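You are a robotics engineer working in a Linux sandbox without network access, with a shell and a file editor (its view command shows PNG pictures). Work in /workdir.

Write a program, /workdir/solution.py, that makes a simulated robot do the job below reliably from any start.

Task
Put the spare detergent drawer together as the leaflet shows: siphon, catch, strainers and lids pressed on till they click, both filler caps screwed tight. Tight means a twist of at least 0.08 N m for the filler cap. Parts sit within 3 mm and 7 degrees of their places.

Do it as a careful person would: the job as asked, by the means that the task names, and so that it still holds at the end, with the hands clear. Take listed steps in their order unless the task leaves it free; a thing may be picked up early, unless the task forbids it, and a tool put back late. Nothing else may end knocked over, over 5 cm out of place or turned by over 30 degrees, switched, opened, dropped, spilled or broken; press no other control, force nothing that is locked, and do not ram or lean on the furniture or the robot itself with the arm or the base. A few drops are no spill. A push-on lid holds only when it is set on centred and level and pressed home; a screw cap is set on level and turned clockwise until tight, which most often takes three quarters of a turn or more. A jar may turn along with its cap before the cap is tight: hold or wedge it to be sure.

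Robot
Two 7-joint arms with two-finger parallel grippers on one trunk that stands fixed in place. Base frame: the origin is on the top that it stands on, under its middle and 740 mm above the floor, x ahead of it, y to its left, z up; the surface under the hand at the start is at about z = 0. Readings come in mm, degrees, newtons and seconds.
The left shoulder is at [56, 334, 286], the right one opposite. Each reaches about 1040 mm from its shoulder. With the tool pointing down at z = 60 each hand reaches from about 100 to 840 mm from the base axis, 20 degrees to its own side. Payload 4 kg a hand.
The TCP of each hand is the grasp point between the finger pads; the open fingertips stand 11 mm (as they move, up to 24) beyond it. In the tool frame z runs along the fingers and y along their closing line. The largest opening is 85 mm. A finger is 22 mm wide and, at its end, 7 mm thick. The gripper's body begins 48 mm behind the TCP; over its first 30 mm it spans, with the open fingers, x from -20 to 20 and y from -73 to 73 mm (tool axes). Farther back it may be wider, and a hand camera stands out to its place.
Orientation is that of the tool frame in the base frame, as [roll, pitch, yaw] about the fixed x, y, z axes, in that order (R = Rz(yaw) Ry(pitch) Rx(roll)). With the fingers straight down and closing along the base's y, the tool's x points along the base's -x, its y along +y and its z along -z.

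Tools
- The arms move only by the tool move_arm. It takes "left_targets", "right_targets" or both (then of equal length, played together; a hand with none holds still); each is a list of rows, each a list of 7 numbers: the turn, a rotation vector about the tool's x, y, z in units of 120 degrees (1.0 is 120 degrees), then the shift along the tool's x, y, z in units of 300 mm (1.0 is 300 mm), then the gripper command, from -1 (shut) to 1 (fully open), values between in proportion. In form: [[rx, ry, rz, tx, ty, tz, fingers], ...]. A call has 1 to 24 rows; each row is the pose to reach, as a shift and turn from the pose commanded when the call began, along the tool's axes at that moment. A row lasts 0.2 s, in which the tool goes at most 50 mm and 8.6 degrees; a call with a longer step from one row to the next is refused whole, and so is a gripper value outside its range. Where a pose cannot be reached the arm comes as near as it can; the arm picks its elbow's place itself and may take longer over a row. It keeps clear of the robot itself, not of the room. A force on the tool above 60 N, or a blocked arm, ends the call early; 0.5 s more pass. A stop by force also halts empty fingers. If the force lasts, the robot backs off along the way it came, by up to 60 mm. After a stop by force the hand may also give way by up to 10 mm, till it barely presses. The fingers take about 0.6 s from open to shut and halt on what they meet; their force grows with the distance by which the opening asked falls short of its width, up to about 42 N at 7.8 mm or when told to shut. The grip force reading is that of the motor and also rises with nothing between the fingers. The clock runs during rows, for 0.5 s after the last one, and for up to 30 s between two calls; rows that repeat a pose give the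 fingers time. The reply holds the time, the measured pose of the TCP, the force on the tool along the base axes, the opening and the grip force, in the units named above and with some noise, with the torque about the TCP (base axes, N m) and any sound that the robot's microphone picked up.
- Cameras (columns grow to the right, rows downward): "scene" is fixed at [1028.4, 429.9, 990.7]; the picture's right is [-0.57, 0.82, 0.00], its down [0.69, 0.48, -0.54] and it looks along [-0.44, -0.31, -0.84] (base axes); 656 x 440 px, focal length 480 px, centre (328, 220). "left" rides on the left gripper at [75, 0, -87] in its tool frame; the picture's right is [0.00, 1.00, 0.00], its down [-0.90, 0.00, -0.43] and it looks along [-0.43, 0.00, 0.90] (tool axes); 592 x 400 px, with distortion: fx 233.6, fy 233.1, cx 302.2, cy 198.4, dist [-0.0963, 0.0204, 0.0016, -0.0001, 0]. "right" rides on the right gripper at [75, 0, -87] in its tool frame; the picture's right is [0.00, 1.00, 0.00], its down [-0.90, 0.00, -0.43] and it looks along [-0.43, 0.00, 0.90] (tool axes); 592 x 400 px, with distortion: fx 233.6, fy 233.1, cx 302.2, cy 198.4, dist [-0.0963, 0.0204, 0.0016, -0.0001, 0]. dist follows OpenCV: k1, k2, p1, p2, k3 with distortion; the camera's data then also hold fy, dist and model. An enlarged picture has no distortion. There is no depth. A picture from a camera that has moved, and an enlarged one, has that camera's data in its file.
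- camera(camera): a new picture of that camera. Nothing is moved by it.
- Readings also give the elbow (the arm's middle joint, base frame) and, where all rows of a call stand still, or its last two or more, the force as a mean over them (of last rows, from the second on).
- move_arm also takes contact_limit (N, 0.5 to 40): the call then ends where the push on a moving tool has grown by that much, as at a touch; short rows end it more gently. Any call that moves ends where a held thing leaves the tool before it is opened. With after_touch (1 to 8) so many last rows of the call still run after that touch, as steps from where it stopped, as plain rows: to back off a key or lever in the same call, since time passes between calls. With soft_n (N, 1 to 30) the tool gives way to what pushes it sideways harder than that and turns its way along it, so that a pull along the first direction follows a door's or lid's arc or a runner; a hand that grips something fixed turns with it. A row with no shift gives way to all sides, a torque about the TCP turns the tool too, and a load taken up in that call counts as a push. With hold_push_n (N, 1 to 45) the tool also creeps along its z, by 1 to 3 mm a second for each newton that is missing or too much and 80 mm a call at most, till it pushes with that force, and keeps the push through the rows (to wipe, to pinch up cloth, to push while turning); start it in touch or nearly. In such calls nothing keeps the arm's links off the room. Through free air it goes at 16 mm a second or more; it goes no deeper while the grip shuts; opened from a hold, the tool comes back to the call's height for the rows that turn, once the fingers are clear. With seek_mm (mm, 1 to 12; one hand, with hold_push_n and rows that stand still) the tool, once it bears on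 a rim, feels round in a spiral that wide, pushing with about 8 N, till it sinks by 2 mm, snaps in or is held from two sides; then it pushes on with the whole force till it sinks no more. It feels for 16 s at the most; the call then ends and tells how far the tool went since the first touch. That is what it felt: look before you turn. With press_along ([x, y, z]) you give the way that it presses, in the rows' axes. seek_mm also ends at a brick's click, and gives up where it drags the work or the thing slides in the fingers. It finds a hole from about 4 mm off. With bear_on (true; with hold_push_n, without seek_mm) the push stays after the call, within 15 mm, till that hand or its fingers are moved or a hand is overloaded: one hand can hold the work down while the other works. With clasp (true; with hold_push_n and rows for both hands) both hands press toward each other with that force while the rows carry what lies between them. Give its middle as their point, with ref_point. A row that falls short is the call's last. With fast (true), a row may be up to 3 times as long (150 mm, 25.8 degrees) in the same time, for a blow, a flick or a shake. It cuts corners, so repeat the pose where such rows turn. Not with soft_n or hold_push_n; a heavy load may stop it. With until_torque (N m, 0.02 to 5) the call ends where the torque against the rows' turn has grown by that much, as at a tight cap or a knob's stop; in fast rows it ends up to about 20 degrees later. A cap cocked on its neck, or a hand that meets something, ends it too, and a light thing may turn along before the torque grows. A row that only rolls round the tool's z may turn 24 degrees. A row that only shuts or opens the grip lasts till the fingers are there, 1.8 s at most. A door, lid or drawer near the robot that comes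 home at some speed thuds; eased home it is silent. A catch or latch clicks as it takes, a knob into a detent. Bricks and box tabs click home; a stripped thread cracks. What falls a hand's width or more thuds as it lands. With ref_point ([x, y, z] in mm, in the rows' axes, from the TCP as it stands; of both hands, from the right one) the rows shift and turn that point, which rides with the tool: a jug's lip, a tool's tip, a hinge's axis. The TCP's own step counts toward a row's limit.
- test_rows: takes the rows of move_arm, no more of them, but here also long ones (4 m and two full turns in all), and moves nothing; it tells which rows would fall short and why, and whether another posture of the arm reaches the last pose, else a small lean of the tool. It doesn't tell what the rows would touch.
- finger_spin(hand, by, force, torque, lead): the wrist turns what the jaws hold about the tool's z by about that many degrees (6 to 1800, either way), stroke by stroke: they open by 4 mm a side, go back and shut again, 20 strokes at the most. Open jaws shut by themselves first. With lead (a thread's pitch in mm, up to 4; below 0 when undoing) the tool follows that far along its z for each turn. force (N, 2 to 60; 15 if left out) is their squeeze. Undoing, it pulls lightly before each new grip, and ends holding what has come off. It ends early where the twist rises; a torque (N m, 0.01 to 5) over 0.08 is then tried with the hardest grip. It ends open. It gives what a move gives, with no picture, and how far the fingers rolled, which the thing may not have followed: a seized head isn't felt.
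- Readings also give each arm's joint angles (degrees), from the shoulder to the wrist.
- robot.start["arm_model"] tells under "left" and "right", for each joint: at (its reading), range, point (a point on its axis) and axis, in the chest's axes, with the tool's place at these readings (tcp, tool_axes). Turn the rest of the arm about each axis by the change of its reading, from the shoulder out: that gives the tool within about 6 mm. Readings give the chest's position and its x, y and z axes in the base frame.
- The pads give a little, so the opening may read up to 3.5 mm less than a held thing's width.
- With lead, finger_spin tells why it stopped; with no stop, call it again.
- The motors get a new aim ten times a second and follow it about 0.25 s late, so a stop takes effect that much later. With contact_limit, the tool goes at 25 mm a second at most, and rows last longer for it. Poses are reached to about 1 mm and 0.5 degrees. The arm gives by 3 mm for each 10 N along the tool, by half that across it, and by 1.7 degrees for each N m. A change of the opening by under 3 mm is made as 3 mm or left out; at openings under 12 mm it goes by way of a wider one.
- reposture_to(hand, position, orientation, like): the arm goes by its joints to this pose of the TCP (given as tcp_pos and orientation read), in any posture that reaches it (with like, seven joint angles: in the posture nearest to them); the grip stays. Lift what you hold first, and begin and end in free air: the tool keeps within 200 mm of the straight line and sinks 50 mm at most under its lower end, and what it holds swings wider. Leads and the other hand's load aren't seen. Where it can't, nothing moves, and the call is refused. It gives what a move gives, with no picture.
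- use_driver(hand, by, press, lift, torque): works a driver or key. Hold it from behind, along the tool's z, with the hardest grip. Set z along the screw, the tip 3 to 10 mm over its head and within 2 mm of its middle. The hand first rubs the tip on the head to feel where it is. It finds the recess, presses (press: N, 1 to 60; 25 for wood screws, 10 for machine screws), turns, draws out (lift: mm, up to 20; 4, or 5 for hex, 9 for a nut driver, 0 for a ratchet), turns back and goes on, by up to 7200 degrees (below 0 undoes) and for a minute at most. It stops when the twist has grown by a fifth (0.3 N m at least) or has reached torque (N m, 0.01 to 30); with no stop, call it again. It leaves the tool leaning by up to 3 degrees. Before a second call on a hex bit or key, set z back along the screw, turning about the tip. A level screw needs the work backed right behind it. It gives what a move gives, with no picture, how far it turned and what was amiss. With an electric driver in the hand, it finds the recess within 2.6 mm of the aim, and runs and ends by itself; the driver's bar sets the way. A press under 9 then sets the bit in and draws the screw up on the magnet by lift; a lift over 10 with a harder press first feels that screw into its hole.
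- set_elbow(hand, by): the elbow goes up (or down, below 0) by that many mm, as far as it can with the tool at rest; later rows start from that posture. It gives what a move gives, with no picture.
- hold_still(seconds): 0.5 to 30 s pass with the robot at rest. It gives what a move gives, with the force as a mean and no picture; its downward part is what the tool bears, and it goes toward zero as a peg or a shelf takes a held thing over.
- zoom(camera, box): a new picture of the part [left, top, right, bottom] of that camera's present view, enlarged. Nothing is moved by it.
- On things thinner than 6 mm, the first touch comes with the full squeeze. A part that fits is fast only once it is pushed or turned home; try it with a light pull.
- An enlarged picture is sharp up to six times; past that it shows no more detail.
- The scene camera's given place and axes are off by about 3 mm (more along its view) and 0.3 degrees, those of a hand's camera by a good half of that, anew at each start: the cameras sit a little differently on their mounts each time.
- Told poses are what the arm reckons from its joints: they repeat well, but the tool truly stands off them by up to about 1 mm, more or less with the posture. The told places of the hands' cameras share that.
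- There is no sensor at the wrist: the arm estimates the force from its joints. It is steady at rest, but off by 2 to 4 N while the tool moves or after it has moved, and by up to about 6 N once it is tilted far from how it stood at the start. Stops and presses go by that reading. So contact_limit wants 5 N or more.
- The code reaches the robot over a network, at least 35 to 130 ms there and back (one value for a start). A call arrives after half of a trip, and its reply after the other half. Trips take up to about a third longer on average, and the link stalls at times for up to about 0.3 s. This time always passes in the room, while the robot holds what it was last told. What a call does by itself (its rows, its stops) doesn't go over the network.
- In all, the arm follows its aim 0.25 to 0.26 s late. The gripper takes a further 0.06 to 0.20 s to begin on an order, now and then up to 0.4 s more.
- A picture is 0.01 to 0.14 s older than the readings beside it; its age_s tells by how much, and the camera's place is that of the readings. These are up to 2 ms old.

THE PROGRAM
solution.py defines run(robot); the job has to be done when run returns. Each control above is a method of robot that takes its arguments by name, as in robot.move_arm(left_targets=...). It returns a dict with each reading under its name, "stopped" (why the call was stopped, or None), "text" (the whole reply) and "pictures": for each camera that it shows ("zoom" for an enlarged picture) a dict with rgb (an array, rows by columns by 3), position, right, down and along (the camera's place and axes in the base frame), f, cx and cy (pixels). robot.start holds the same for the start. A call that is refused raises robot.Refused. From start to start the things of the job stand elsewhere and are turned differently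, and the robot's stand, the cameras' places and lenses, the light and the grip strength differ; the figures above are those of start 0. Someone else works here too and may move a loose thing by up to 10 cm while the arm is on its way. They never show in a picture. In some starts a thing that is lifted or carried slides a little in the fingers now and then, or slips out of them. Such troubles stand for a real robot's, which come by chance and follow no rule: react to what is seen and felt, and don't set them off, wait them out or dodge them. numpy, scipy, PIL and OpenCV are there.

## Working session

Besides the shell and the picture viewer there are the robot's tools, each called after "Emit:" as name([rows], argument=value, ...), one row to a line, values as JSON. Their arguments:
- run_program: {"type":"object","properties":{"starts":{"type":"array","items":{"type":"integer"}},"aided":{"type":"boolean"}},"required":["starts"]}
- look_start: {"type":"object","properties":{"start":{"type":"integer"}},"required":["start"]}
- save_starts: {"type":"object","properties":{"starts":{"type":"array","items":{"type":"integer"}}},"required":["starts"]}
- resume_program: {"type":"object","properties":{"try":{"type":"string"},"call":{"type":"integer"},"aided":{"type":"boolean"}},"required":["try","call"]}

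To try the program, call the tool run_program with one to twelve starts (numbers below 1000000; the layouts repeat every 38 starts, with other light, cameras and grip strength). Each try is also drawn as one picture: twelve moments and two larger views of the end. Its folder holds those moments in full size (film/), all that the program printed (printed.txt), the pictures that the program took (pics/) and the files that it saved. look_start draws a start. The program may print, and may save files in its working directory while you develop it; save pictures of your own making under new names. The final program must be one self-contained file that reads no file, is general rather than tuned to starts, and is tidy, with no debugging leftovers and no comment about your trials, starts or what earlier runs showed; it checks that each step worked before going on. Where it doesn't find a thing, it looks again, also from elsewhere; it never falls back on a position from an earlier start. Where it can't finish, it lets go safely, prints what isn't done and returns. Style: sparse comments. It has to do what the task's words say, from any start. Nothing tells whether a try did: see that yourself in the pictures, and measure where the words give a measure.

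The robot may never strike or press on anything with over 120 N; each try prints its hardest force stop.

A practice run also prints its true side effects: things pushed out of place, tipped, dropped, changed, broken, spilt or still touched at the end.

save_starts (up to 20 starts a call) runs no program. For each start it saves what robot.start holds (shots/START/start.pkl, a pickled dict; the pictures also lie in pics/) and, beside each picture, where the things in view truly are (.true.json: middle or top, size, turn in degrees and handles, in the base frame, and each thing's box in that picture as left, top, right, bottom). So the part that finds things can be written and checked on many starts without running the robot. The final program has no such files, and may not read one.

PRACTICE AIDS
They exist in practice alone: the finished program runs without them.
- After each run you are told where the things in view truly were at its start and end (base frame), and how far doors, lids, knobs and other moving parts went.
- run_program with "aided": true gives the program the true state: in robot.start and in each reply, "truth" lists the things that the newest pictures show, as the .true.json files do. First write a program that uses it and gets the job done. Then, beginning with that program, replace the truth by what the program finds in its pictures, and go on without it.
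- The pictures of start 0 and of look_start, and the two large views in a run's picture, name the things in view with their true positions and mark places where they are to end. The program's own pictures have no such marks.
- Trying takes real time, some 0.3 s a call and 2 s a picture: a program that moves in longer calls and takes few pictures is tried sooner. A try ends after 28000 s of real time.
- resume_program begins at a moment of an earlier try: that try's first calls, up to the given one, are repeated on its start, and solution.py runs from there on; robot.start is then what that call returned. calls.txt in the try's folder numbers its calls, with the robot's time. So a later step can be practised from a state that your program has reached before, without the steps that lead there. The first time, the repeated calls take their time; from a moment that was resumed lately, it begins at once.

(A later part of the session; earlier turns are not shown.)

View /workdir/v/a.png

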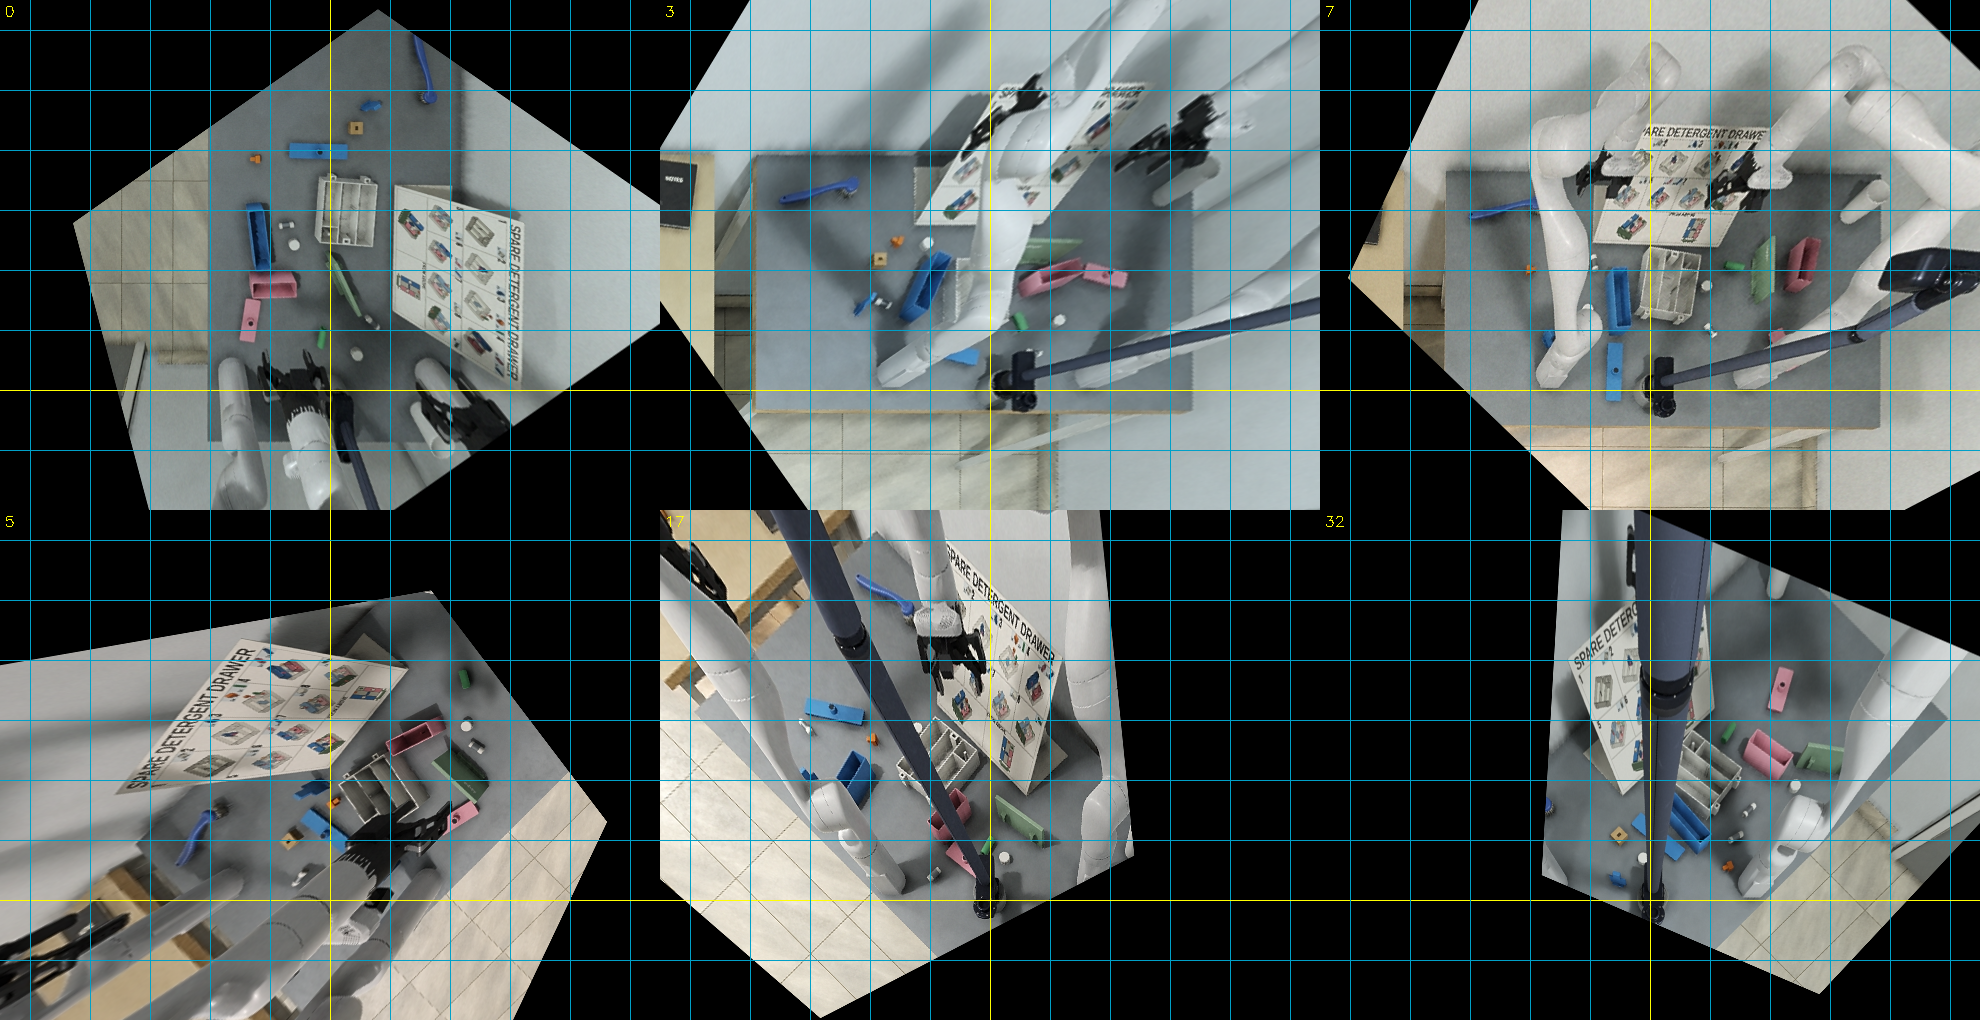

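```bash
cd /workdir && ls && wc -l src/* dev/* && cat src/a_geometry.py
```

```text
dev
lay.py
meas.py
mont.py
ortho.py
pics
runs
shots
solution.py
src
start0
t1.py
t2.py
t3.py
t4.py
t5.py
v
  171 src/a_geometry.py
  189 src/c_vision.py
   79 src/d_arm.py
   47 dev/base0.py
   41 dev/e1.py
  527 total
import itertools

import cv2
import numpy as np
from scipy.ndimage import gaussian_filter1d
from scipy.spatial import ConvexHull
from scipy.spatial.transform import Rotation

X, Y, Z = np.eye(3)
SIGNS = np.array(list(itertools.product((-1.0, 1.0), repeat=3)))


# ---------------------------------------------------------------- poses

def unit(v):
    return v / (np.linalg.norm(v, axis=-1, keepdims=True) + 1e-12)


def turn(axis, degrees):
    return Rotation.from_rotvec(np.radians(degrees) * np.asarray(axis, float)).as_matrix()


def pose(R=None, p=(0, 0, 0)):
    T = np.eye(4)
    T[:3, :3] = np.eye(3) if R is None else R
    T[:3, 3] = p
    return T


def inverse(T):
    out = np.zeros_like(T)
    out[..., :3, :3] = np.swapaxes(T[..., :3, :3], -1, -2)
    out[..., :3, 3] = -np.einsum('...ji,...j->...i', T[..., :3, :3], T[..., :3, 3])
    out[..., 3, 3] = 1
    return out


def apply(T, points):
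    return np.asarray(points, float) @ T[:3, :3].T + T[:3, 3]


def shifted(T, by):
    out = T.copy()
    out[..., :3, 3] += by
    return out


def twisted(T, twist, about):
    """T shifted by twist[:3] and turned by the rotation vector twist[3:] about a point."""
    R = Rotation.from_rotvec(twist[3:]).as_matrix()
    return pose(R @ T[:3, :3], R @ (T[:3, 3] - about) + about + twist[:3])


def angle_between(A, B):
    trace = np.einsum('...ij,...ij->...', A[..., :3, :3], B[..., :3, :3])
    return np.degrees(np.arccos(np.clip((trace - 1) / 2, -1, 1)))


def aligned(a, b):
    """The smallest rotation that takes direction a to direction b."""
    axis = np.cross(a, b)
    if np.linalg.norm(axis) < 1e-9:
        axis = np.cross(a, X if abs(a[0]) < 0.9 else Y)
    return turn(unit(axis), np.degrees(np.arccos(np.clip(a @ b, -1, 1))))


# ---------------------------------------------------------------- shapes

class Solid:
    """A convex piece, its edges rounded by the given radius."""

    def __init__(self, points, radius=0.0):
        self.points, self.radius = np.asarray(points, float), radius
        hull = ConvexHull(self.points)
        _, first, face = np.unique(np.round(hull.equations, 4) + 0.0, axis=0,
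                                   return_index=True, return_inverse=True)
        face = face.ravel()
        self.planes = hull.equations[first].copy()
        self.planes[:, 3] -= radius
        self.edges = []
        for i, corners in enumerate(hull.simplices):
            for k, j in enumerate(hull.neighbors[i]):
                if face[i] < face[j]:
                    a, b = self.points[np.delete(corners, k)]
                    self.edges.append((a, b, self.planes[face[i], :3], self.planes[face[j], :3]))
        self.low, self.high = self.points.min(0) - radius, self.points.max(0) + radius

    def distance(self, points):
        return (points @ self.planes[:, :3].T + self.planes[:, 3]).max(-1)


def block(x, y, z, radius=0.0):
    spans = [(-s / 2, s / 2) if np.isscalar(s) else sorted(s) for s in (x, y, z)]
    return Solid(list(itertools.product(*[(a + radius, b - radius) for a, b in spans])), radius)


def circle(diameter, z, at=(0, 0), sides=24):
    a = np.arange(sides) * 2 * np.pi / sides
    return np.c_[at[0] + diameter / 2 * np.cos(a), at[1] + diameter / 2 * np.sin(a), np.full(sides, float(z))]


def oblong(x, y, z, at=(0, 0)):
    return np.array([[at[0] + u * x / 2, at[1] + v * y / 2, z] for u, v in ((1, 1), (-1, 1), (-1, -1), (1, -1))])


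def lathe(profile, at=(0, 0)):
    return Solid(np.vstack([circle(d, z, at) for d, z in profile]))


class Shape:
    """Convex solids plus lines drawn on them, with points sampled along all edges."""

    def __init__(self, solids, marks=(), step=3.0):
        self.solids = solids
        self.planes = np.vstack([s.planes for s in solids])
        self.first_plane = np.cumsum([0] + [len(s.planes) for s in solids[:-1]])
        self.corners = np.vstack([s.points for s in solids])
        self.low = np.min([s.low for s in solids], 0)
        self.high = np.max([s.high for s in solids], 0)
        self.middle = (self.low + self.high) / 2
        self.reach = np.linalg.norm(self.high - self.low) / 2
        self.boxes = np.array([np.r_[s.low + s.high, s.high - s.low] / 2 for s in solids])
        rows = []

        def sample(a, b, n1, n2, radius, crease, owner):
            length = np.linalg.norm(b - a)
            count = max(1, int(round(length / step)))
            for t in (np.arange(count) + 0.5) / count:
                rows.append(np.r_[a + t * (b - a), (b - a) / length, n1, n2, radius, crease, length / count, owner])

        for index, solid in enumerate(solids):
            for a, b, n1, n2 in solid.edges:
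                sample(a, b, n1, n2, solid.radius, n1 @ n2 < 0.9 and solid.radius < 1.1, index)
        rows = np.array(rows)
        open_edge = np.ones(len(rows), bool)
        for n, other in ((rows[:, 6:9], rows[:, 9:12]), (rows[:, 9:12], rows[:, 6:9])):
            inward = -unit(other - n * (other * n).sum(1, keepdims=True))
            probe = rows[:, :3] + n * (rows[:, 12:13] + 0.1) + 0.2 * inward
            open_edge &= np.min([s.distance(probe) for s in solids], 0) > 0
        rows = list(rows[open_edge])
        for loop, normal in marks:
            for a, b in zip(loop, np.roll(loop, -1, 0)):
                n = unit((a + b) / 2 - loop.mean(0)) if normal is None else np.asarray(normal, float)
                sample(a, b, n, n, 0.0, True, -1)
        rows = np.array(rows)
        self.at, self.along, self.n1, self.n2 = rows[:, :3], rows[:, 3:6], rows[:, 6:9], rows[:, 9:12]
        self.radius, self.crease, self.length = rows[:, 12], rows[:, 13] > 0, rows[:, 14]
        self.foreign = rows[:, 15:16] != np.arange(len(solids))

    def hides(self, eye, points, counted=True, slack=0.3):
        """Which points (shape frame) lie behind the shape as seen from eye."""
        near = self.planes[:, :3] @ eye + self.planes[:, 3] + slack
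        far = points @ self.planes[:, :3].T + self.planes[:, 3] + slack
        cut = near / np.where(np.abs(near - far) < 1e-9, 1e-9, near - far)
        enter = np.where(near > 0, np.where(far < 0, cut, 2.0), 0.0)
        leave = np.where((near <= 0) & (far > 0), cut, 1.0)
        crossed = np.maximum.reduceat(enter, self.first_plane, 1) < np.minimum.reduceat(leave, self.first_plane, 1)
        return (crossed & counted).any(1)

    def edges_from(self, eye):
        """The edge points seen from eye: place, direction, outward normal, length, on the outline or not."""
        ray = unit(eye - self.at)
        f1, f2 = (self.n1 * ray).sum(1) > 0, (self.n2 * ray).sum(1) > 0
        rim = f1 != f2
        across = np.cross(self.along, ray)
        keep = (rim | (self.crease & f1 & f2)) & (np.linalg.norm(across, axis=1) > 0.2)
        out = unit(across) * np.where((across * (self.n1 + self.n2)).sum(1) < 0, -1, 1)[:, None]
        at = self.at + np.where(rim[:, None], out, unit(self.n1 + self.n2)) * self.radius[:, None]
        keep[keep] = ~self.hides(eye, at[keep], self.foreign[keep])
        length = self.length * np.linalg.norm(across, axis=1)
        return at[keep], self.along[keep], out[keep], length[keep], rim[keep]
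```

```bash
cd /workdir && cat src/c_vision.py src/d_arm.py
```

```text
# ---------------------------------------------------------------- pictures and edge fitting

class View:
    """An undistorted picture with its camera's pose."""

    def __init__(self, picture, mount=np.eye(4), blockers=(), balance=(1, 1, 1)):
        axes = np.array([picture['right'], picture['down'], picture['along']], float).T
        self.told = pose(Rotation.from_matrix(axes).as_matrix(), picture['position'])
        self.T = self.told @ mount
        self.f, self.centre = picture['f'], np.array([picture['cx'], picture['cy']]) - 0.5
        self.rgb = np.asarray(picture['rgb'], np.float32) * np.float32(balance)
        self.size = np.array(self.rgb.shape[1::-1])
        self.blockers = list(blockers)
        self.blurs = {}

    @property
    def eye(self):
        return self.T[:3, 3]

    def project(self, points):
        q = (points - self.eye) @ self.T[:3, :3]
        depth = np.maximum(q[..., 2], 1e-3)
        return self.centre + self.f * q[..., :2] / depth[..., None], depth

    def rays(self, pixels):
        q = (np.asarray(pixels, float) - self.centre) / self.f
        return unit(np.concatenate([q, np.ones(q.shape[:-1] + (1,))], -1) @ self.T[:3, :3].T)

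    def on_level(self, pixels, z):
        rays = self.rays(pixels)
        return self.eye + rays * ((z - self.eye[2]) / np.minimum(rays[..., 2], -1e-3))[..., None]

    def inside(self, pixels, border=2):
        return ((pixels > border) & (pixels < self.size - 1 - border)).all(-1)

    def sees(self, points, others=()):
        seen = self.inside(self.project(points)[0])
        for shape, T in self.blockers + list(others):
            back = inverse(T)
            eye, local = apply(back, self.eye), apply(back, points)
            ray = local - eye
            t = np.clip(ray @ (shape.middle - eye) / (ray * ray).sum(1), 0, 1)
            near = seen & (np.linalg.norm(eye + t[:, None] * ray - shape.middle, axis=1) < shape.reach)
            if near.any():
                seen[near] = ~shape.hides(eye, local[near])
        return seen

    def colours(self, pixels, blur=0.8):
        blur = round(blur * 2) / 2 or 0.5
        if blur not in self.blurs:
            self.blurs[blur] = cv2.GaussianBlur(self.rgb, (0, 0), blur)
        flat = np.asarray(pixels, np.float32).reshape(len(pixels), -1, 2)
        found = cv2.remap(self.blurs[blur], flat, None, cv2.INTER_LINEAR, borderMode=cv2.BORDER_REPLICATE)
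        return found.reshape(np.shape(pixels)[:-1] + (3,))


def edge_peaks(view, pixels, normals, reach, tint, outline):
    """Along each normal: the offsets (px) and strengths of the four clearest edges."""
    step = max(0.75, reach / 24)
    count = int(np.ceil(reach / step)) + 4
    offsets = np.arange(-count, count + 1) * step
    lines = pixels[:, None] + normals[:, None] * offsets[:, None]
    aside = normals[:, None, ::-1] * (1, -1) * max(1.5, step)
    profile = sum(view.colours(lines + k * aside, max(1.0, 0.6 * step)) for k in (-1, 0, 1)) / 3
    inner, outer = profile[:, :-4], profile[:, 4:]
    change = gaussian_filter1d(profile, 0.8, axis=1, order=1)[:, 2:-2] * 4
    grey = change.mean(-1)
    slope = np.sqrt(grey ** 2 + 3 * ((change - grey[..., None]) ** 2).sum(-1))
    contrast = slope / ((inner + outer).mean(-1) / 2 + 25)
    left, mid, right = slope[:, :-2], slope[:, 1:-1], slope[:, 2:]
    where = offsets[3:-3] + step * np.clip(0.5 * (left - right) / np.minimum(left - 2 * mid + right, -1e-6), -1, 1)
    contrast = contrast[:, 1:-1]
    strength = ((mid > left) & (mid >= right)) * contrast ** 2 / (contrast ** 2 + 0.045 ** 2)
    strength *= np.clip(contrast / (0.3 * contrast.max(1, keepdims=True) + 1e-6), 0.3, 1)
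    if tint is not None:
        fall = np.clip(0.5 + (tint(inner) - tint(outer))[:, 1:-1] * 3, 0, 1)
        strength *= np.where(outline[:, None], 0.3 + 0.7 * fall, 0.65)
    best = np.argsort(-strength, axis=1)[:, :4]
    return np.take_along_axis(where, best, 1), np.take_along_axis(strength, best, 1)


class Edges:
    """A shape's visible edge points in some views, with the picture edges found near them (mm)."""

    def __init__(self, shape, T, views, reach, tint=None, others=(), most=260):
        parts = []
        about = apply(T, shape.middle)
        for index, view in enumerate(views):
            at, along, out, length, rim = shape.edges_from(apply(inverse(T), view.eye))
            at, along, out = apply(T, at), along @ T[:3, :3].T, out @ T[:3, :3].T
            keep = np.flatnonzero(view.sees(at, others) & (at[:, 2] > -3))
            if len(keep) < 4:
                continue
            thin = max(1.0, len(keep) / most)
            keep = keep[(np.arange(int(len(keep) / thin)) * thin).astype(int)]
            at, along, out, length, rim = at[keep], along[keep], out[keep], length[keep] * thin, rim[keep]
            pixels, depth = view.project(at)
            normal = unit(view.project(at + 0.1 * along)[0] - pixels)[:, ::-1] * (1, -1)
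            moved = (view.project(at + 0.1 * out)[0] - pixels) * 10
            scale = (normal * moved).sum(1)
            normal, scale = normal * np.sign(scale)[:, None], np.abs(scale)
            pixel = 1 / np.median(scale)
            offsets, strength = edge_peaks(view, pixels, normal, max(4.0, reach / pixel), tint, rim)
            parts.append((at, out, length, offsets / scale[:, None], strength,
                          np.full(len(at), pixel), np.full(len(at), index)))
        self.count = sum(len(p[0]) for p in parts)
        if self.count:
            self.at, self.out, self.length, self.offsets, self.strength, self.pixel, self.view = (
                np.concatenate(c) for c in zip(*parts))
            self.gain = np.c_[self.out, np.cross(self.at - about, self.out)]
            self.weight = self.length / self.length.sum()

    def support(self, moves, width):
        """How well each row of moves (mm along the normals) puts the points on picture edges."""
        miss = (self.offsets.astype(np.float32) - moves[..., None].astype(np.float32)) / width[:, None].astype(np.float32)
        return (self.strength.astype(np.float32) / (1 + miss * miss) ** 2).max(-1) @ self.weight

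    def matches(self, moves, width):
        miss = self.offsets - moves[:, None]
        worth = self.strength / (1 + (miss / width[:, None]) ** 2) ** 2
        best = worth.argmax(1)[:, None]
        return np.take_along_axis(miss, best, 1)[:, 0], np.take_along_axis(worth, best, 1)[:, 0]


class Fit:
    def __init__(self, T, score=0.0, seen=0.0, covariance=None):
        self.T, self.score, self.seen, self.covariance = T, score, seen, covariance


def spread(shift=(0, 0, 0), swing=(0, 0, 0), axes=np.eye(3)):
    """Standard deviations (mm, degrees) along and about some axes, as columns of twists."""
    columns = np.zeros((6, 6))
    columns[:3, :3] = axes * np.broadcast_to(shift, 3)
    columns[3:, 3:] = axes * np.radians(np.broadcast_to(swing, 3))
    return columns[:, np.abs(columns).sum(0) > 0]


def fit(shape, start, views, prior, tint=None, others=(), wobble=0.0, search=True):
    """Move a shape from its start pose, within the prior, until its edges lie on those of the views.

    Each view may stand off its reckoned place by about wobble mm.
    """
    about = apply(start, shape.middle)
    size = prior.shape[1]
    lever = np.r_[1, 1, 1, [0.8 * shape.reach] * 3]
    reach = 2.5 * np.sqrt(((prior * lever[:, None]) ** 2).sum(1)).max() + 2 * wobble
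    x = np.zeros(size + (3 * len(views) if wobble else 0))
    random = np.random.default_rng(1)
    fine = 0
    for stage in range(8):
        edges = Edges(shape, twisted(start, prior @ x[:size], about), views, reach, tint, others)
        if edges.count < 8:
            return Fit(start)
        gain = edges.gain @ prior
        floor = np.maximum(1.3 * edges.pixel, 0.3)
        if search and reach > 4 * np.median(floor) + 2 * wobble:
            mean, cloud = np.zeros(size), random.normal(size=(150 * size, size))
            cloud *= min(1.3, 0.5 * reach / (np.abs(gain).sum(1).mean() / 2 + 1e-6))
            for shrink in (4, 6, 9):
                tries = np.vstack([np.zeros(size), mean, mean + cloud])
                worth = edges.support(tries @ gain.T, np.maximum(floor + wobble, reach / shrink))
                worth -= 0.002 * ((tries + x[:size]) ** 2).sum(1)
                elite = tries[np.argsort(-worth)[:4 * size]]
                mean = elite[0]
                cloud = random.normal(size=(100 * size, len(elite))) @ (elite - elite.mean(0)) / np.sqrt(len(elite))
        else:
            mean = np.zeros(size)
        if wobble:
            mine = edges.view[:, None] == np.arange(len(views))
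            gain = np.c_[gain, (mine[:, :, None] * edges.out[:, None] * wobble).reshape(edges.count, -1)]
        step = np.r_[mean, x[size:]]
        base = np.r_[x[:size], np.zeros(len(x) - size)]
        noise = np.maximum(0.6 * edges.pixel, 0.1)
        for shrink in (4, 5, 6, 8, 10, 12):
            miss, worth = edges.matches(gain @ step, np.maximum(floor, reach / shrink))
            weight = worth * edges.weight * 16 * np.sqrt(len(views)) / noise ** 2
            information = (gain.T * weight) @ gain + np.eye(len(x))
            step += np.linalg.solve(information, gain.T @ (weight * miss) - base - step)
        x = base + step
        least = 4 * np.median(floor) + 2 * wobble
        fine += reach <= least
        if fine == 2:
            break
        reach = max(reach / 2.5, 0.99 * least)
    score = edges.matches(gain @ step, 1.5 * floor)[1] @ edges.weight
    covariance = prior @ np.linalg.inv(information)[:size, :size] @ prior.T
    return Fit(twisted(start, prior @ x[:size], about), score, edges.length.sum() / len(views), covariance)


# ---------------------------------------------------------------- arm kinematics

def spin(axis, radians):
    return Rotation.from_rotvec(np.asarray(radians)[..., None] * axis).as_matrix()


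def wrap(degrees):
    return (degrees + 180) % 360 - 180


class Arm:
    """Batch kinematics of one arm, from the model that the robot gives."""

    def __init__(self, model, chest):
        points, axes = apply(chest, model['point']), unit(np.array(model['axis']) @ chest[:3, :3].T)
        tool = chest @ pose(Rotation.from_matrix(np.array(model['tool_axes']).T).as_matrix(), model['tcp'])
        for j, reading in enumerate(model['at']):
            undo = twisted(np.eye(4), np.r_[0, 0, 0, -np.radians(reading) * axes[j]], points[j])
            points[j + 1:], axes[j + 1:] = apply(undo, points[j + 1:]), axes[j + 1:] @ undo[:3, :3].T
            tool = undo @ tool
        self.points, self.axes, self.tool = points, axes, tool
        self.limits = np.array(model['range'], float)
        self.shoulder = np.r_[points[0, :2], points[1, 2]]
        self.upper, self.fore, self.hand = np.diff([points[1, 2], points[3, 2], points[5, 2], tool[2, 3]])
        self.sense = np.sign(axes.sum(1))

    def forward(self, q):
        """Joint points, joint axes and tool poses for rows of joint angles."""
        q = np.radians(np.atleast_2d(q))
        R, p = np.tile(np.eye(3), (len(q), 1, 1)), np.zeros((len(q), 3))
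        points, axes = [], []
        for j in range(7):
            points.append(R @ self.points[j] + p)
            axes.append(R @ self.axes[j])
            R = R @ spin(self.axes[j], q[:, j])
            p = points[-1] - R @ self.points[j]
        T = np.tile(np.eye(4), (len(q), 1, 1))
        T[:, :3, :3], T[:, :3, 3] = R @ self.tool[:3, :3], R @ self.tool[:3, 3] + p
        return np.stack(points, 1), np.stack(axes, 1), T

    def follow(self, q, T, rounds=4):
        """Joint angles near q that reach the poses T, and whether they do."""
        q = np.array(np.atleast_2d(q), float)
        for k in range(rounds + 1):
            points, axes, now = self.forward(q)
            swing = Rotation.from_matrix(T[..., :3, :3] @ np.swapaxes(now[:, :3, :3], 1, 2)).as_rotvec()
            error = np.c_[(T[..., :3, 3] - now[:, :3, 3]) / 400, swing]
            if k < rounds:
                J = np.concatenate([np.cross(axes, now[:, None, :3, 3] - points) / 400, axes], 2)
                pull = np.linalg.solve(np.swapaxes(J, 1, 2) @ J + 1e-4 * np.eye(6), error[..., None])
                q += np.clip(np.degrees((J @ pull)[..., 0]), -20, 20)
        return q, np.abs(error).max(1) < 0.003

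    def postures(self, T, swivel, flip_wrist=False):
        """Elbow-up joint angles for tool poses, the elbow swung aside by swivel degrees."""
        reach = T[:, :3, 3] - self.hand * T[:, :3, 2] - self.shoulder
        d = np.clip(np.linalg.norm(reach, axis=1), self.upper - self.fore + 1, self.upper + self.fore - 1)
        u = unit(reach)
        up = unit(Z - u * u[:, 2:])
        swivel = np.radians(swivel)[:, None]
        side = np.cos(swivel) * up + np.sin(swivel) * np.cross(u, up)
        lift = np.arccos((self.upper ** 2 + d * d - self.fore ** 2) / (2 * self.upper * d))[:, None]
        bend = np.arccos((d * d - self.upper ** 2 - self.fore ** 2) / (2 * self.upper * self.fore))
        z, x = np.cos(lift) * u + np.sin(lift) * side, np.sin(lift) * u - np.cos(lift) * side
        upper = np.stack([x, np.cross(z, x), z], 2)
        wrist = np.swapaxes(upper @ spin(Y, bend), 1, 2) @ T[:, :3, :3] @ self.tool[:3, :3].T

        def euler(R):
            return np.c_[np.arctan2(R[:, 1, 2], R[:, 0, 2]), np.arccos(np.clip(R[:, 2, 2], -1, 1)),
                         np.arctan2(R[:, 2, 1], -R[:, 2, 0])]

        last = euler(wrist) * (1, -1, 1) + (np.pi, 0, np.pi) if flip_wrist else euler(wrist)
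        return wrap(np.degrees(np.c_[euler(upper), bend, last]) * self.sense)

    def room(self, q):
        """Degrees left to the nearest joint limit."""
        return np.minimum(q - self.limits[:, 0], self.limits[:, 1] - q).min(-1)
```

```bash
cd /workdir && cat dev/base0.py dev/e1.py meas.py lay.py ortho.py mont.py; ls runs runs/009*; ls shots/22 shots/22/pics
```

```text
import numpy as np, cv2, time, pickle, json
from scipy.spatial.transform import Rotation as Rot
def rot(axis,deg): return Rot.from_rotvec(np.radians(deg)*np.array(axis,float)).as_matrix()
def Rz(d): return rot([0,0,1],d)
def Ry(d): return rot([0,1,0],d)
def Rx(d): return rot([1,0,0],d)
DOWN=np.diag([-1.,1,-1])
class B:
    def __init__(s,robot):
        s.r=robot; s.last=robot.start; s.g={'left':1,'right':1}
        s.truth=robot.start.get('truth')
    def pose(s,h):
        return Rot.from_euler('xyz',s.last[h+'_orientation'],degrees=True).as_matrix(),np.array(s.last[h+'_tcp_pos'])
    def call(s,name,**k):
        t=time.time(); r=getattr(s.r,name)(**k)
        if 'left_tcp_pos' in r: s.last=r
        return r
    def go(s,h,R,p,g=None,step=45,astep=8,**k):
        if g is not None: s.g[h]=g
        for it in range(6):
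            R0,p0=s.pose(h)
            rv=Rot.from_matrix(R0.T@R).as_rotvec(degrees=True); d=R0.T@(np.array(p)-p0)
            n=int(max(1,np.ceil(np.linalg.norm(d)/step),np.ceil(np.linalg.norm(rv)/astep)))
            rows=[[*(rv*i/n/120),*(d*i/n/300),s.g[h]] for i in range(1,min(n,24)+1)]
            r=s.call('move_arm',**{h+'_targets':[[float(x) for x in q] for q in rows]},**k)
            if n<=24 or r['stopped']: break
        R1,p1=s.pose(h)
        if np.linalg.norm(p1-p)>3 or r['stopped']: print('go',h,np.round(p,1),'err',np.round(p1-p,1),r['stopped'])
        return r
    def camlook(s,h,pt,dist,az,el,roll=0):
        # camera looks at pt from azimuth az (direction of view), elevation el
        al=np.array([np.cos(np.radians(el))*np.cos(np.radians(az)),np.cos(np.radians(el))*np.sin(np.radians(az)),-np.sin(np.radians(el))])
        ri=np.array([-np.sin(np.radians(az)),np.cos(np.radians(az)),0]); dn=np.cross(al,ri)
        C=np.c_[ri,dn,al]@Rx(roll)
        Ct=np.c_[[0,1,0],[-.9026,0,-.4305],[-.4305,0,.9026]]
        R=C@Ct.T; R=Rot.from_matrix(R).as_matrix()
        return R,np.array(pt)-al*dist-R@[75,0,-87]
    def zoomat(s,h,pt,size):
        R,p=s.pose(h); c=p+R@[75,0,-87]; Ct=R@np.c_[[0,1,0],[-.9026,0,-.4305],[-.4305,0,.9026]]
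        q=Ct.T@(np.array(pt)-c); u=302+233.6*q[0]/q[2]; v=198+233.6*q[1]/q[2]; w=233.6*size/q[2]/2
        return s.call('zoom',camera=h,box=[float(max(0,u-w*1.48)),float(max(0,v-w)),float(min(592,u+w*1.48)),float(min(400,v+w))])
_call=B.call
LOG=[]
def _c(s,name,**k):
    r=_call(s,name,**k); LOG.append((name,k,{a:b for a,b in r.items() if a not in('pictures',)},{a:b for a,b in s.last.items() if a not in('pictures',)}))
    pickle.dump(LOG,open('log.pkl','wb')); return r
B.call=_c
def run(robot):
    b=B(robot); st=robot.start
    np.set_printoptions(precision=1,suppress=True,linewidth=150)
    chest=pose(np.array(st['chest axes']).T,st['chest position'])
    A={h:Arm(st['arm_model'][h],chest) for h in('left','right')}
    G=lambda w:w/42.5-1
    def rp(h,T):
        ps=np.arange(-60,61,10.); q0=np.array(b.last[h+'_joint angles'])
        q,ok=A[h].follow(A[h].postures(np.tile(T,(len(ps),1,1)),ps),T)
        c=abs(q-q0).max(1)*.3+abs(ps)*.5+1e4*~ok+10*np.maximum(0,20-A[h].room(q)); q=q[c.argmin()]
        try: r=b.call('reposture_to',hand=h,position=T[:3,3].tolist(),orientation=Rotation.from_matrix(T[:3,:3]).as_euler('xyz',degrees=True).tolist(),like=q.tolist())
        except robot.Refused as e: print('REF',e,q); return
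    def mv(h,T,w=None,**k): return b.go(h,T[:3,:3],T[:3,3],None if w is None else G(w),**k)
    def fr(z,x): z=unit(np.array(z,float)); x=unit(np.array(x,float)); return np.c_[x,np.cross(z,x),z]
    rp('left',pose(Rz(20)@DOWN,[350,400,300]))
    # lid by the right hand
    R=Rz(2)@DOWN
    rp('right',pose(R,[252,229,160])); mv('right',pose(R,[252,229,36]),50); r=mv('right',pose(R,[252,229,36]),0); print('neck',r['right_opening']); mv('right',pose(R,[252,229,200]))
    P=np.array([400,-100,260]); rp('right',pose(Rx(25)@DOWN,P))
    Rc,p=b.camlook('left',P,260,-90,25,-8); rp('left',pose(Rc,p))
    for Rr in (Rx(25)@DOWN,Rx(65)@DOWN,Rx(25)@Rz(60)@DOWN):
        mv('right',pose(Rr,P)); b.zoomat('left',P+Rr[:,2]*25,150); b.zoomat('left',P+Rr[:,2]*25+Rr[:,0]*70,70)
    rp('left',pose(Rz(20)@DOWN,[350,400,300]))
    rp('right',pose(R,[252,229,160])); mv('right',pose(R,[252,229,36.5])); mv('right',pose(R,[252,229,36.5]),50); mv('right',pose(R,[252,229,200]))
    # strainer: closed end toward 127 deg
    a=np.array([np.cos(np.radians(127)),np.sin(np.radians(127)),0]); c=np.array([495,-122,9.]); o=c-24*a
    T=pose(fr(-Z,a*-1),o+9*a+[0,0,16.5])
    rp('right',shifted(T,[0,0,170])); mv('right',shifted(T,[0,0,60]),36); mv('right',T); r=mv('right',T,0); print('str',r['right_opening']); mv('right',shifted(T,[0,0,190]))
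    S=inverse(T)@pose(fr(a,Z),o)
    TA=pose(fr([0,1,-1],[0,-1,-1]),[330,-15,270]); rp('right',TA); TS=TA@S
    for xd in (TS[:3,0],TS[:3,1]):
        TB=pose(fr(-TS[:3,2],xd if xd[0]<.5 else -xd),apply(TS,[0,0,48-20+24]))
        rp('left',shifted(TB,TS[:3,2]*80)); mv('left',shifted(TB,TS[:3,2]*60),36); b.zoomat('left',apply(TS,[0,0,24]),90)
        for dd in (20,8,0):
            r=mv('left',shifted(TB,TS[:3,2]*dd)); print(dd,b.pose('left')[1]-TB[:3,3],r['left_force'],r['stopped'],[k for k in r if 'hand' in k])
        r=mv('left',TB,0); print('closed',r['left_opening'],r['left_force'],r['right_force']); b.zoomat('left',apply(TS,[0,0,24]),90)
        if xd[2]==TS[2,0]: mv('left',TB,36); mv('left',shifted(TB,TS[:3,2]*80))
    r=mv('right',TA,36); r=mv('right',shifted(TA,-TA[:3,2]*80)); print(r['left_opening'],r['stopped']);b.zoomat('left',apply(TS,[0,0,24]),70)
    T=pose(Rz(30)@DOWN,[330,100,200]); rp('left',T); c=T[:3,3].copy(); print('rp',b.pose('left')[1]-c)
    for d in ([0,0,0],[1,0,0],[0,0,0],[.5,0,0],[.5,0,0],[-1,0,0],[0,1,0],[0,-1,0],[0,0,-5],[0,0,-5],[0,0,10],[.3,0,0],[.3,0,0],[.3,0,0]):
        e=T[:3,:3].T@d/300; b.call('move_arm',left_targets=[[0,0,0,*map(float,e),-1]]*2); c+=d; print(d,b.pose('left')[1]-c,end=';')
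import glob,json,pickle,sys,time
exec(open('src/a_geometry.py').read()); exec(open('src/c_vision.py').read())
from ortho import load
from mont import mont
from scipy.spatial import cKDTree
np.set_printoptions(precision=2,suppress=True,linewidth=160)
def draw(view,items,sc=1,gam=.7):
    im=(255*(np.clip(view.rgb,0,255)/255)**gam).astype(np.uint8)[:,:,::-1].copy()
    im=cv2.resize(im,None,fx=sc,fy=sc,interpolation=cv2.INTER_CUBIC)
    for shape,T in items:
        at,al,out,ln,rim=shape.edges_from(apply(inverse(T),view.eye)); at=apply(T,at)
        s=view.sees(at); px=(view.project(at[s])[0]+.5)*sc-.5
        for (u,v),r in zip(px,rim[s]): cv2.circle(im,(int(u*16),int(v*16)),14,(0,0,255) if r else (0,255,255),-1,cv2.LINE_AA,4)
    return im
def measure(build,par,free,Ts,groups,its=6,reach=2.5,prior=None,tint=None):
    """groups: list of lists of views sharing one pose Ts[k]"""
    par=dict(par); Ts=list(Ts)
    pr=spread(3,1.0) if prior is None else prior
    for it in range(its):
        sh=build(**par)
        D=[]
        for k in free:
            s2=build(**{**par,k:par[k]+.02}); d,j=cKDTree(np.c_[s2.at,s2.n1+s2.n2]).query(np.c_[sh.at,sh.n1+sh.n2])
            dd=(s2.at[j]-sh.at); dd-=sh.along*(dd*sh.along).sum(1,keepdims=True); dd[np.linalg.norm(dd,axis=1)>.1]=0
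            D.append((dd/.02,(s2.radius[j]-sh.radius)/.02))
        tree=cKDTree(sh.at); n=len(free); m=pr.shape[1]; N=n+m*len(groups); H=np.eye(N)*1.; H[:n,:n]*=.2; g=np.zeros(N); sc=[]
        for k,vs in enumerate(groups):
            if it==0: Ts[k]=fit(sh,Ts[k],vs,pr,tint).T
            e=Edges(sh,Ts[k],vs,reach,tint,most=900)
            miss,w=e.matches(np.zeros(e.count),np.maximum(1.5*e.pixel,reach/2/(1+it*.7))); sc.append(w@e.weight)
            j=tree.query(apply(inverse(Ts[k]),e.at))[1]; J=np.zeros((e.count,N))
            for a,(dd,dr) in enumerate(D): J[:,a]=((dd[j]@Ts[k][:3,:3].T)*e.out).sum(1)+dr[j]
            J[:,n+m*k:n+m*k+m]=e.gain@pr
            w=w*e.length/3/np.maximum(e.pixel,.2)**2; H+=(J.T*w)@J; g+=J.T@(w*miss)
        x=np.linalg.solve(H,g)
        for a,kk in enumerate(free): par[kk]+=x[a]
        for k in range(len(groups)): Ts[k]=twisted(Ts[k],pr@x[n+m*k:n+m*k+m],apply(Ts[k],sh.middle))
    sd=np.sqrt(np.diag(np.linalg.inv(H)))
    print(' '.join(f'{k}={par[k]:.2f}({sd[a]:.2f})' for a,k in enumerate(free)),np.array(sc))
    return par,Ts,build(**par)
def V(run,ns): 
    d=glob.glob(f'runs/{run:03d}_*')[0]
    return [View(load(f'{d}/pics/{n:03d}_zoom.png')) for n in ns]
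import json,glob,pickle,numpy as np,cv2
def things(i):
    T={}
    for c in ('scene','left','right'):
        for t in json.load(open(f'shots/{i}/pics/000_{c}.true.json'))['things']:
            T[(t['name'],tuple(t['centre']))]=t
    return list(T.values())
if __name__=='__main__':
    ims=[]
    col={'detergent drawer tray':(255,255,255),'powder flap':(255,200,0),'drawer front':(120,220,120),'detergent tank':(255,80,0),'softener tank':(120,80,255),'siphon cap':(0,200,0),'release catch':(0,140,255),'strainer':(160,160,160),'detergent tank lid':(255,160,80),'filler cap':(255,255,255),'softener tank lid':(200,170,255),'leaflet':(0,255,255)}
    for i in range(38):
        T=things(i); d=pickle.load(open(f'shots/{i}/start.pkl','rb'))
        im=np.zeros((330,390,3),np.uint8); s=0.25
        P=lambda x,y:(int(195-y*s),int(290-x*s))
        for t in T:
            c=t['centre']; sx,sy,sz=t['size']; a=np.radians(t['yaw'])
            if t['tilt']==90: sx,sy=sz,sx
            R=np.array([[np.cos(a),-np.sin(a)],[np.sin(a),np.cos(a)]])
            pts=[P(*(np.array(c[:2])+R@[u*sx/2,v*sy/2])) for u,v in((1,1),(1,-1),(-1,-1),(-1,1))]
            cv2.polylines(im,[np.array(pts)],True,col.get(t['name'],(0,0,255)),1)
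            if 'tray' in t['name']: cv2.line(im,P(*c[:2]),P(*(np.array(c[:2])+R@[0,100])),(0,0,255),1)
        for y in(330,-330): cv2.circle(im,P(60,y),12,(200,200,200),1)
        cv2.circle(im,P(0,0),10,(200,100,100),1)
        cv2.putText(im,f'{i} n={len(T)}',(3,14),0,.5,(0,255,255))
        cv2.rectangle(im,(0,0),(389,329),(60,60,60))
        ims.append(im)
        tr=[t for t in T if 'tray' in t['name']]
        sc=d['pictures']['scene']
        print(i,len(T),tr[0]['centre'],tr[0]['yaw'],tr[0]['size'],d['left_tcp_pos'],d['right_tcp_pos'],d['left_orientation'],d['right_orientation'],d['chest position'],np.round(sc['position']),sc['f'],sc['rgb'].shape,d['pictures']['left']['f'],d['pictures']['left']['rgb'].shape)
    from mont import mont
    mont(ims[:20],5,'v/a.png'); mont(ims[20:],5,'v/b.png')
    S={}
    for i in range(38):
        for t in things(i): S.setdefault(t['name'],set()).add((tuple(t['size']),t['tilt'],tuple(t['foot_top_z'])))
    for k,v in S.items(): print(k,v)
import json,cv2,numpy as np
def load(path):
    d=json.load(open(path[:-4]+'.json')); d['rgb']=cv2.imread(path)[:,:,::-1].copy(); return d
def proj(d,P):
    q=(P-np.array(d['position']))@np.array([d['right'],d['down'],d['along']]).T
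    return np.stack([d['cx']+d['f']*q[...,0]/q[...,2],d['cy']+d['f']*q[...,1]/q[...,2]],-1)
def back(d,u,v,z):
    r=np.array(d['right'])*(u-d['cx'])/d['f']+np.array(d['down'])*(v-d['cy'])/d['f']+np.array(d['along'])
    return np.array(d['position'])+r*(z-d['position'][2])/r[2]
def tri(obs):
    A=np.zeros((3,3));b=np.zeros(3)
    for d,u,v in obs:
        r=np.array(d['right'])*(u-d['cx'])/d['f']+np.array(d['down'])*(v-d['cy'])/d['f']+np.array(d['along']); r/=np.linalg.norm(r)
        M=np.eye(3)-np.outer(r,r);A+=M;b+=M@d['position']
    return np.linalg.solve(A,b)
import sys, cv2, numpy as np
def mont(files, cols, out, scale=1.0, labels=None):
    ims=[cv2.imread(f) if isinstance(f,str) else f for f in files]
    ims=[cv2.resize(i,None,fx=scale,fy=scale,interpolation=cv2.INTER_AREA if scale<1 else cv2.INTER_CUBIC) for i in ims]
    h=max(i.shape[0] for i in ims); w=max(i.shape[1] for i in ims)
    rows=(len(ims)+cols-1)//cols
    M=np.zeros((rows*h,cols*w,3),np.uint8)
    for k,i in enumerate(ims):
        r,c=divmod(k,cols); M[r*h:r*h+i.shape[0],c*w:c*w+i.shape[1]]=i
        if labels: cv2.putText(M,str(labels[k]),(c*w+4,r*h+16),0,0.5,(0,255,255),1)
    cv2.imwrite(out,M)
if __name__=='__main__':
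    out=sys.argv[1]; cols=int(sys.argv[2]); sc=float(sys.argv[3]); fs=sys.argv[4:]
    mont(fs,cols,out,sc,[f.split('/')[-1] for f in fs])
runs:
003_start0
004_start22
005_start22
006_start22
007_start22
008_start22
009_start22

runs/009_start22:
calls.txt
film
film.png
log.pkl
pics
printed.txt
solution.py
shots/22:
pics
start.pkl

shots/22/pics:
000_left.json
000_left.png
000_left.true.json
000_right.json
000_right.png
000_right.true.json
000_scene.json
000_scene.png
000_scene.true.json
```

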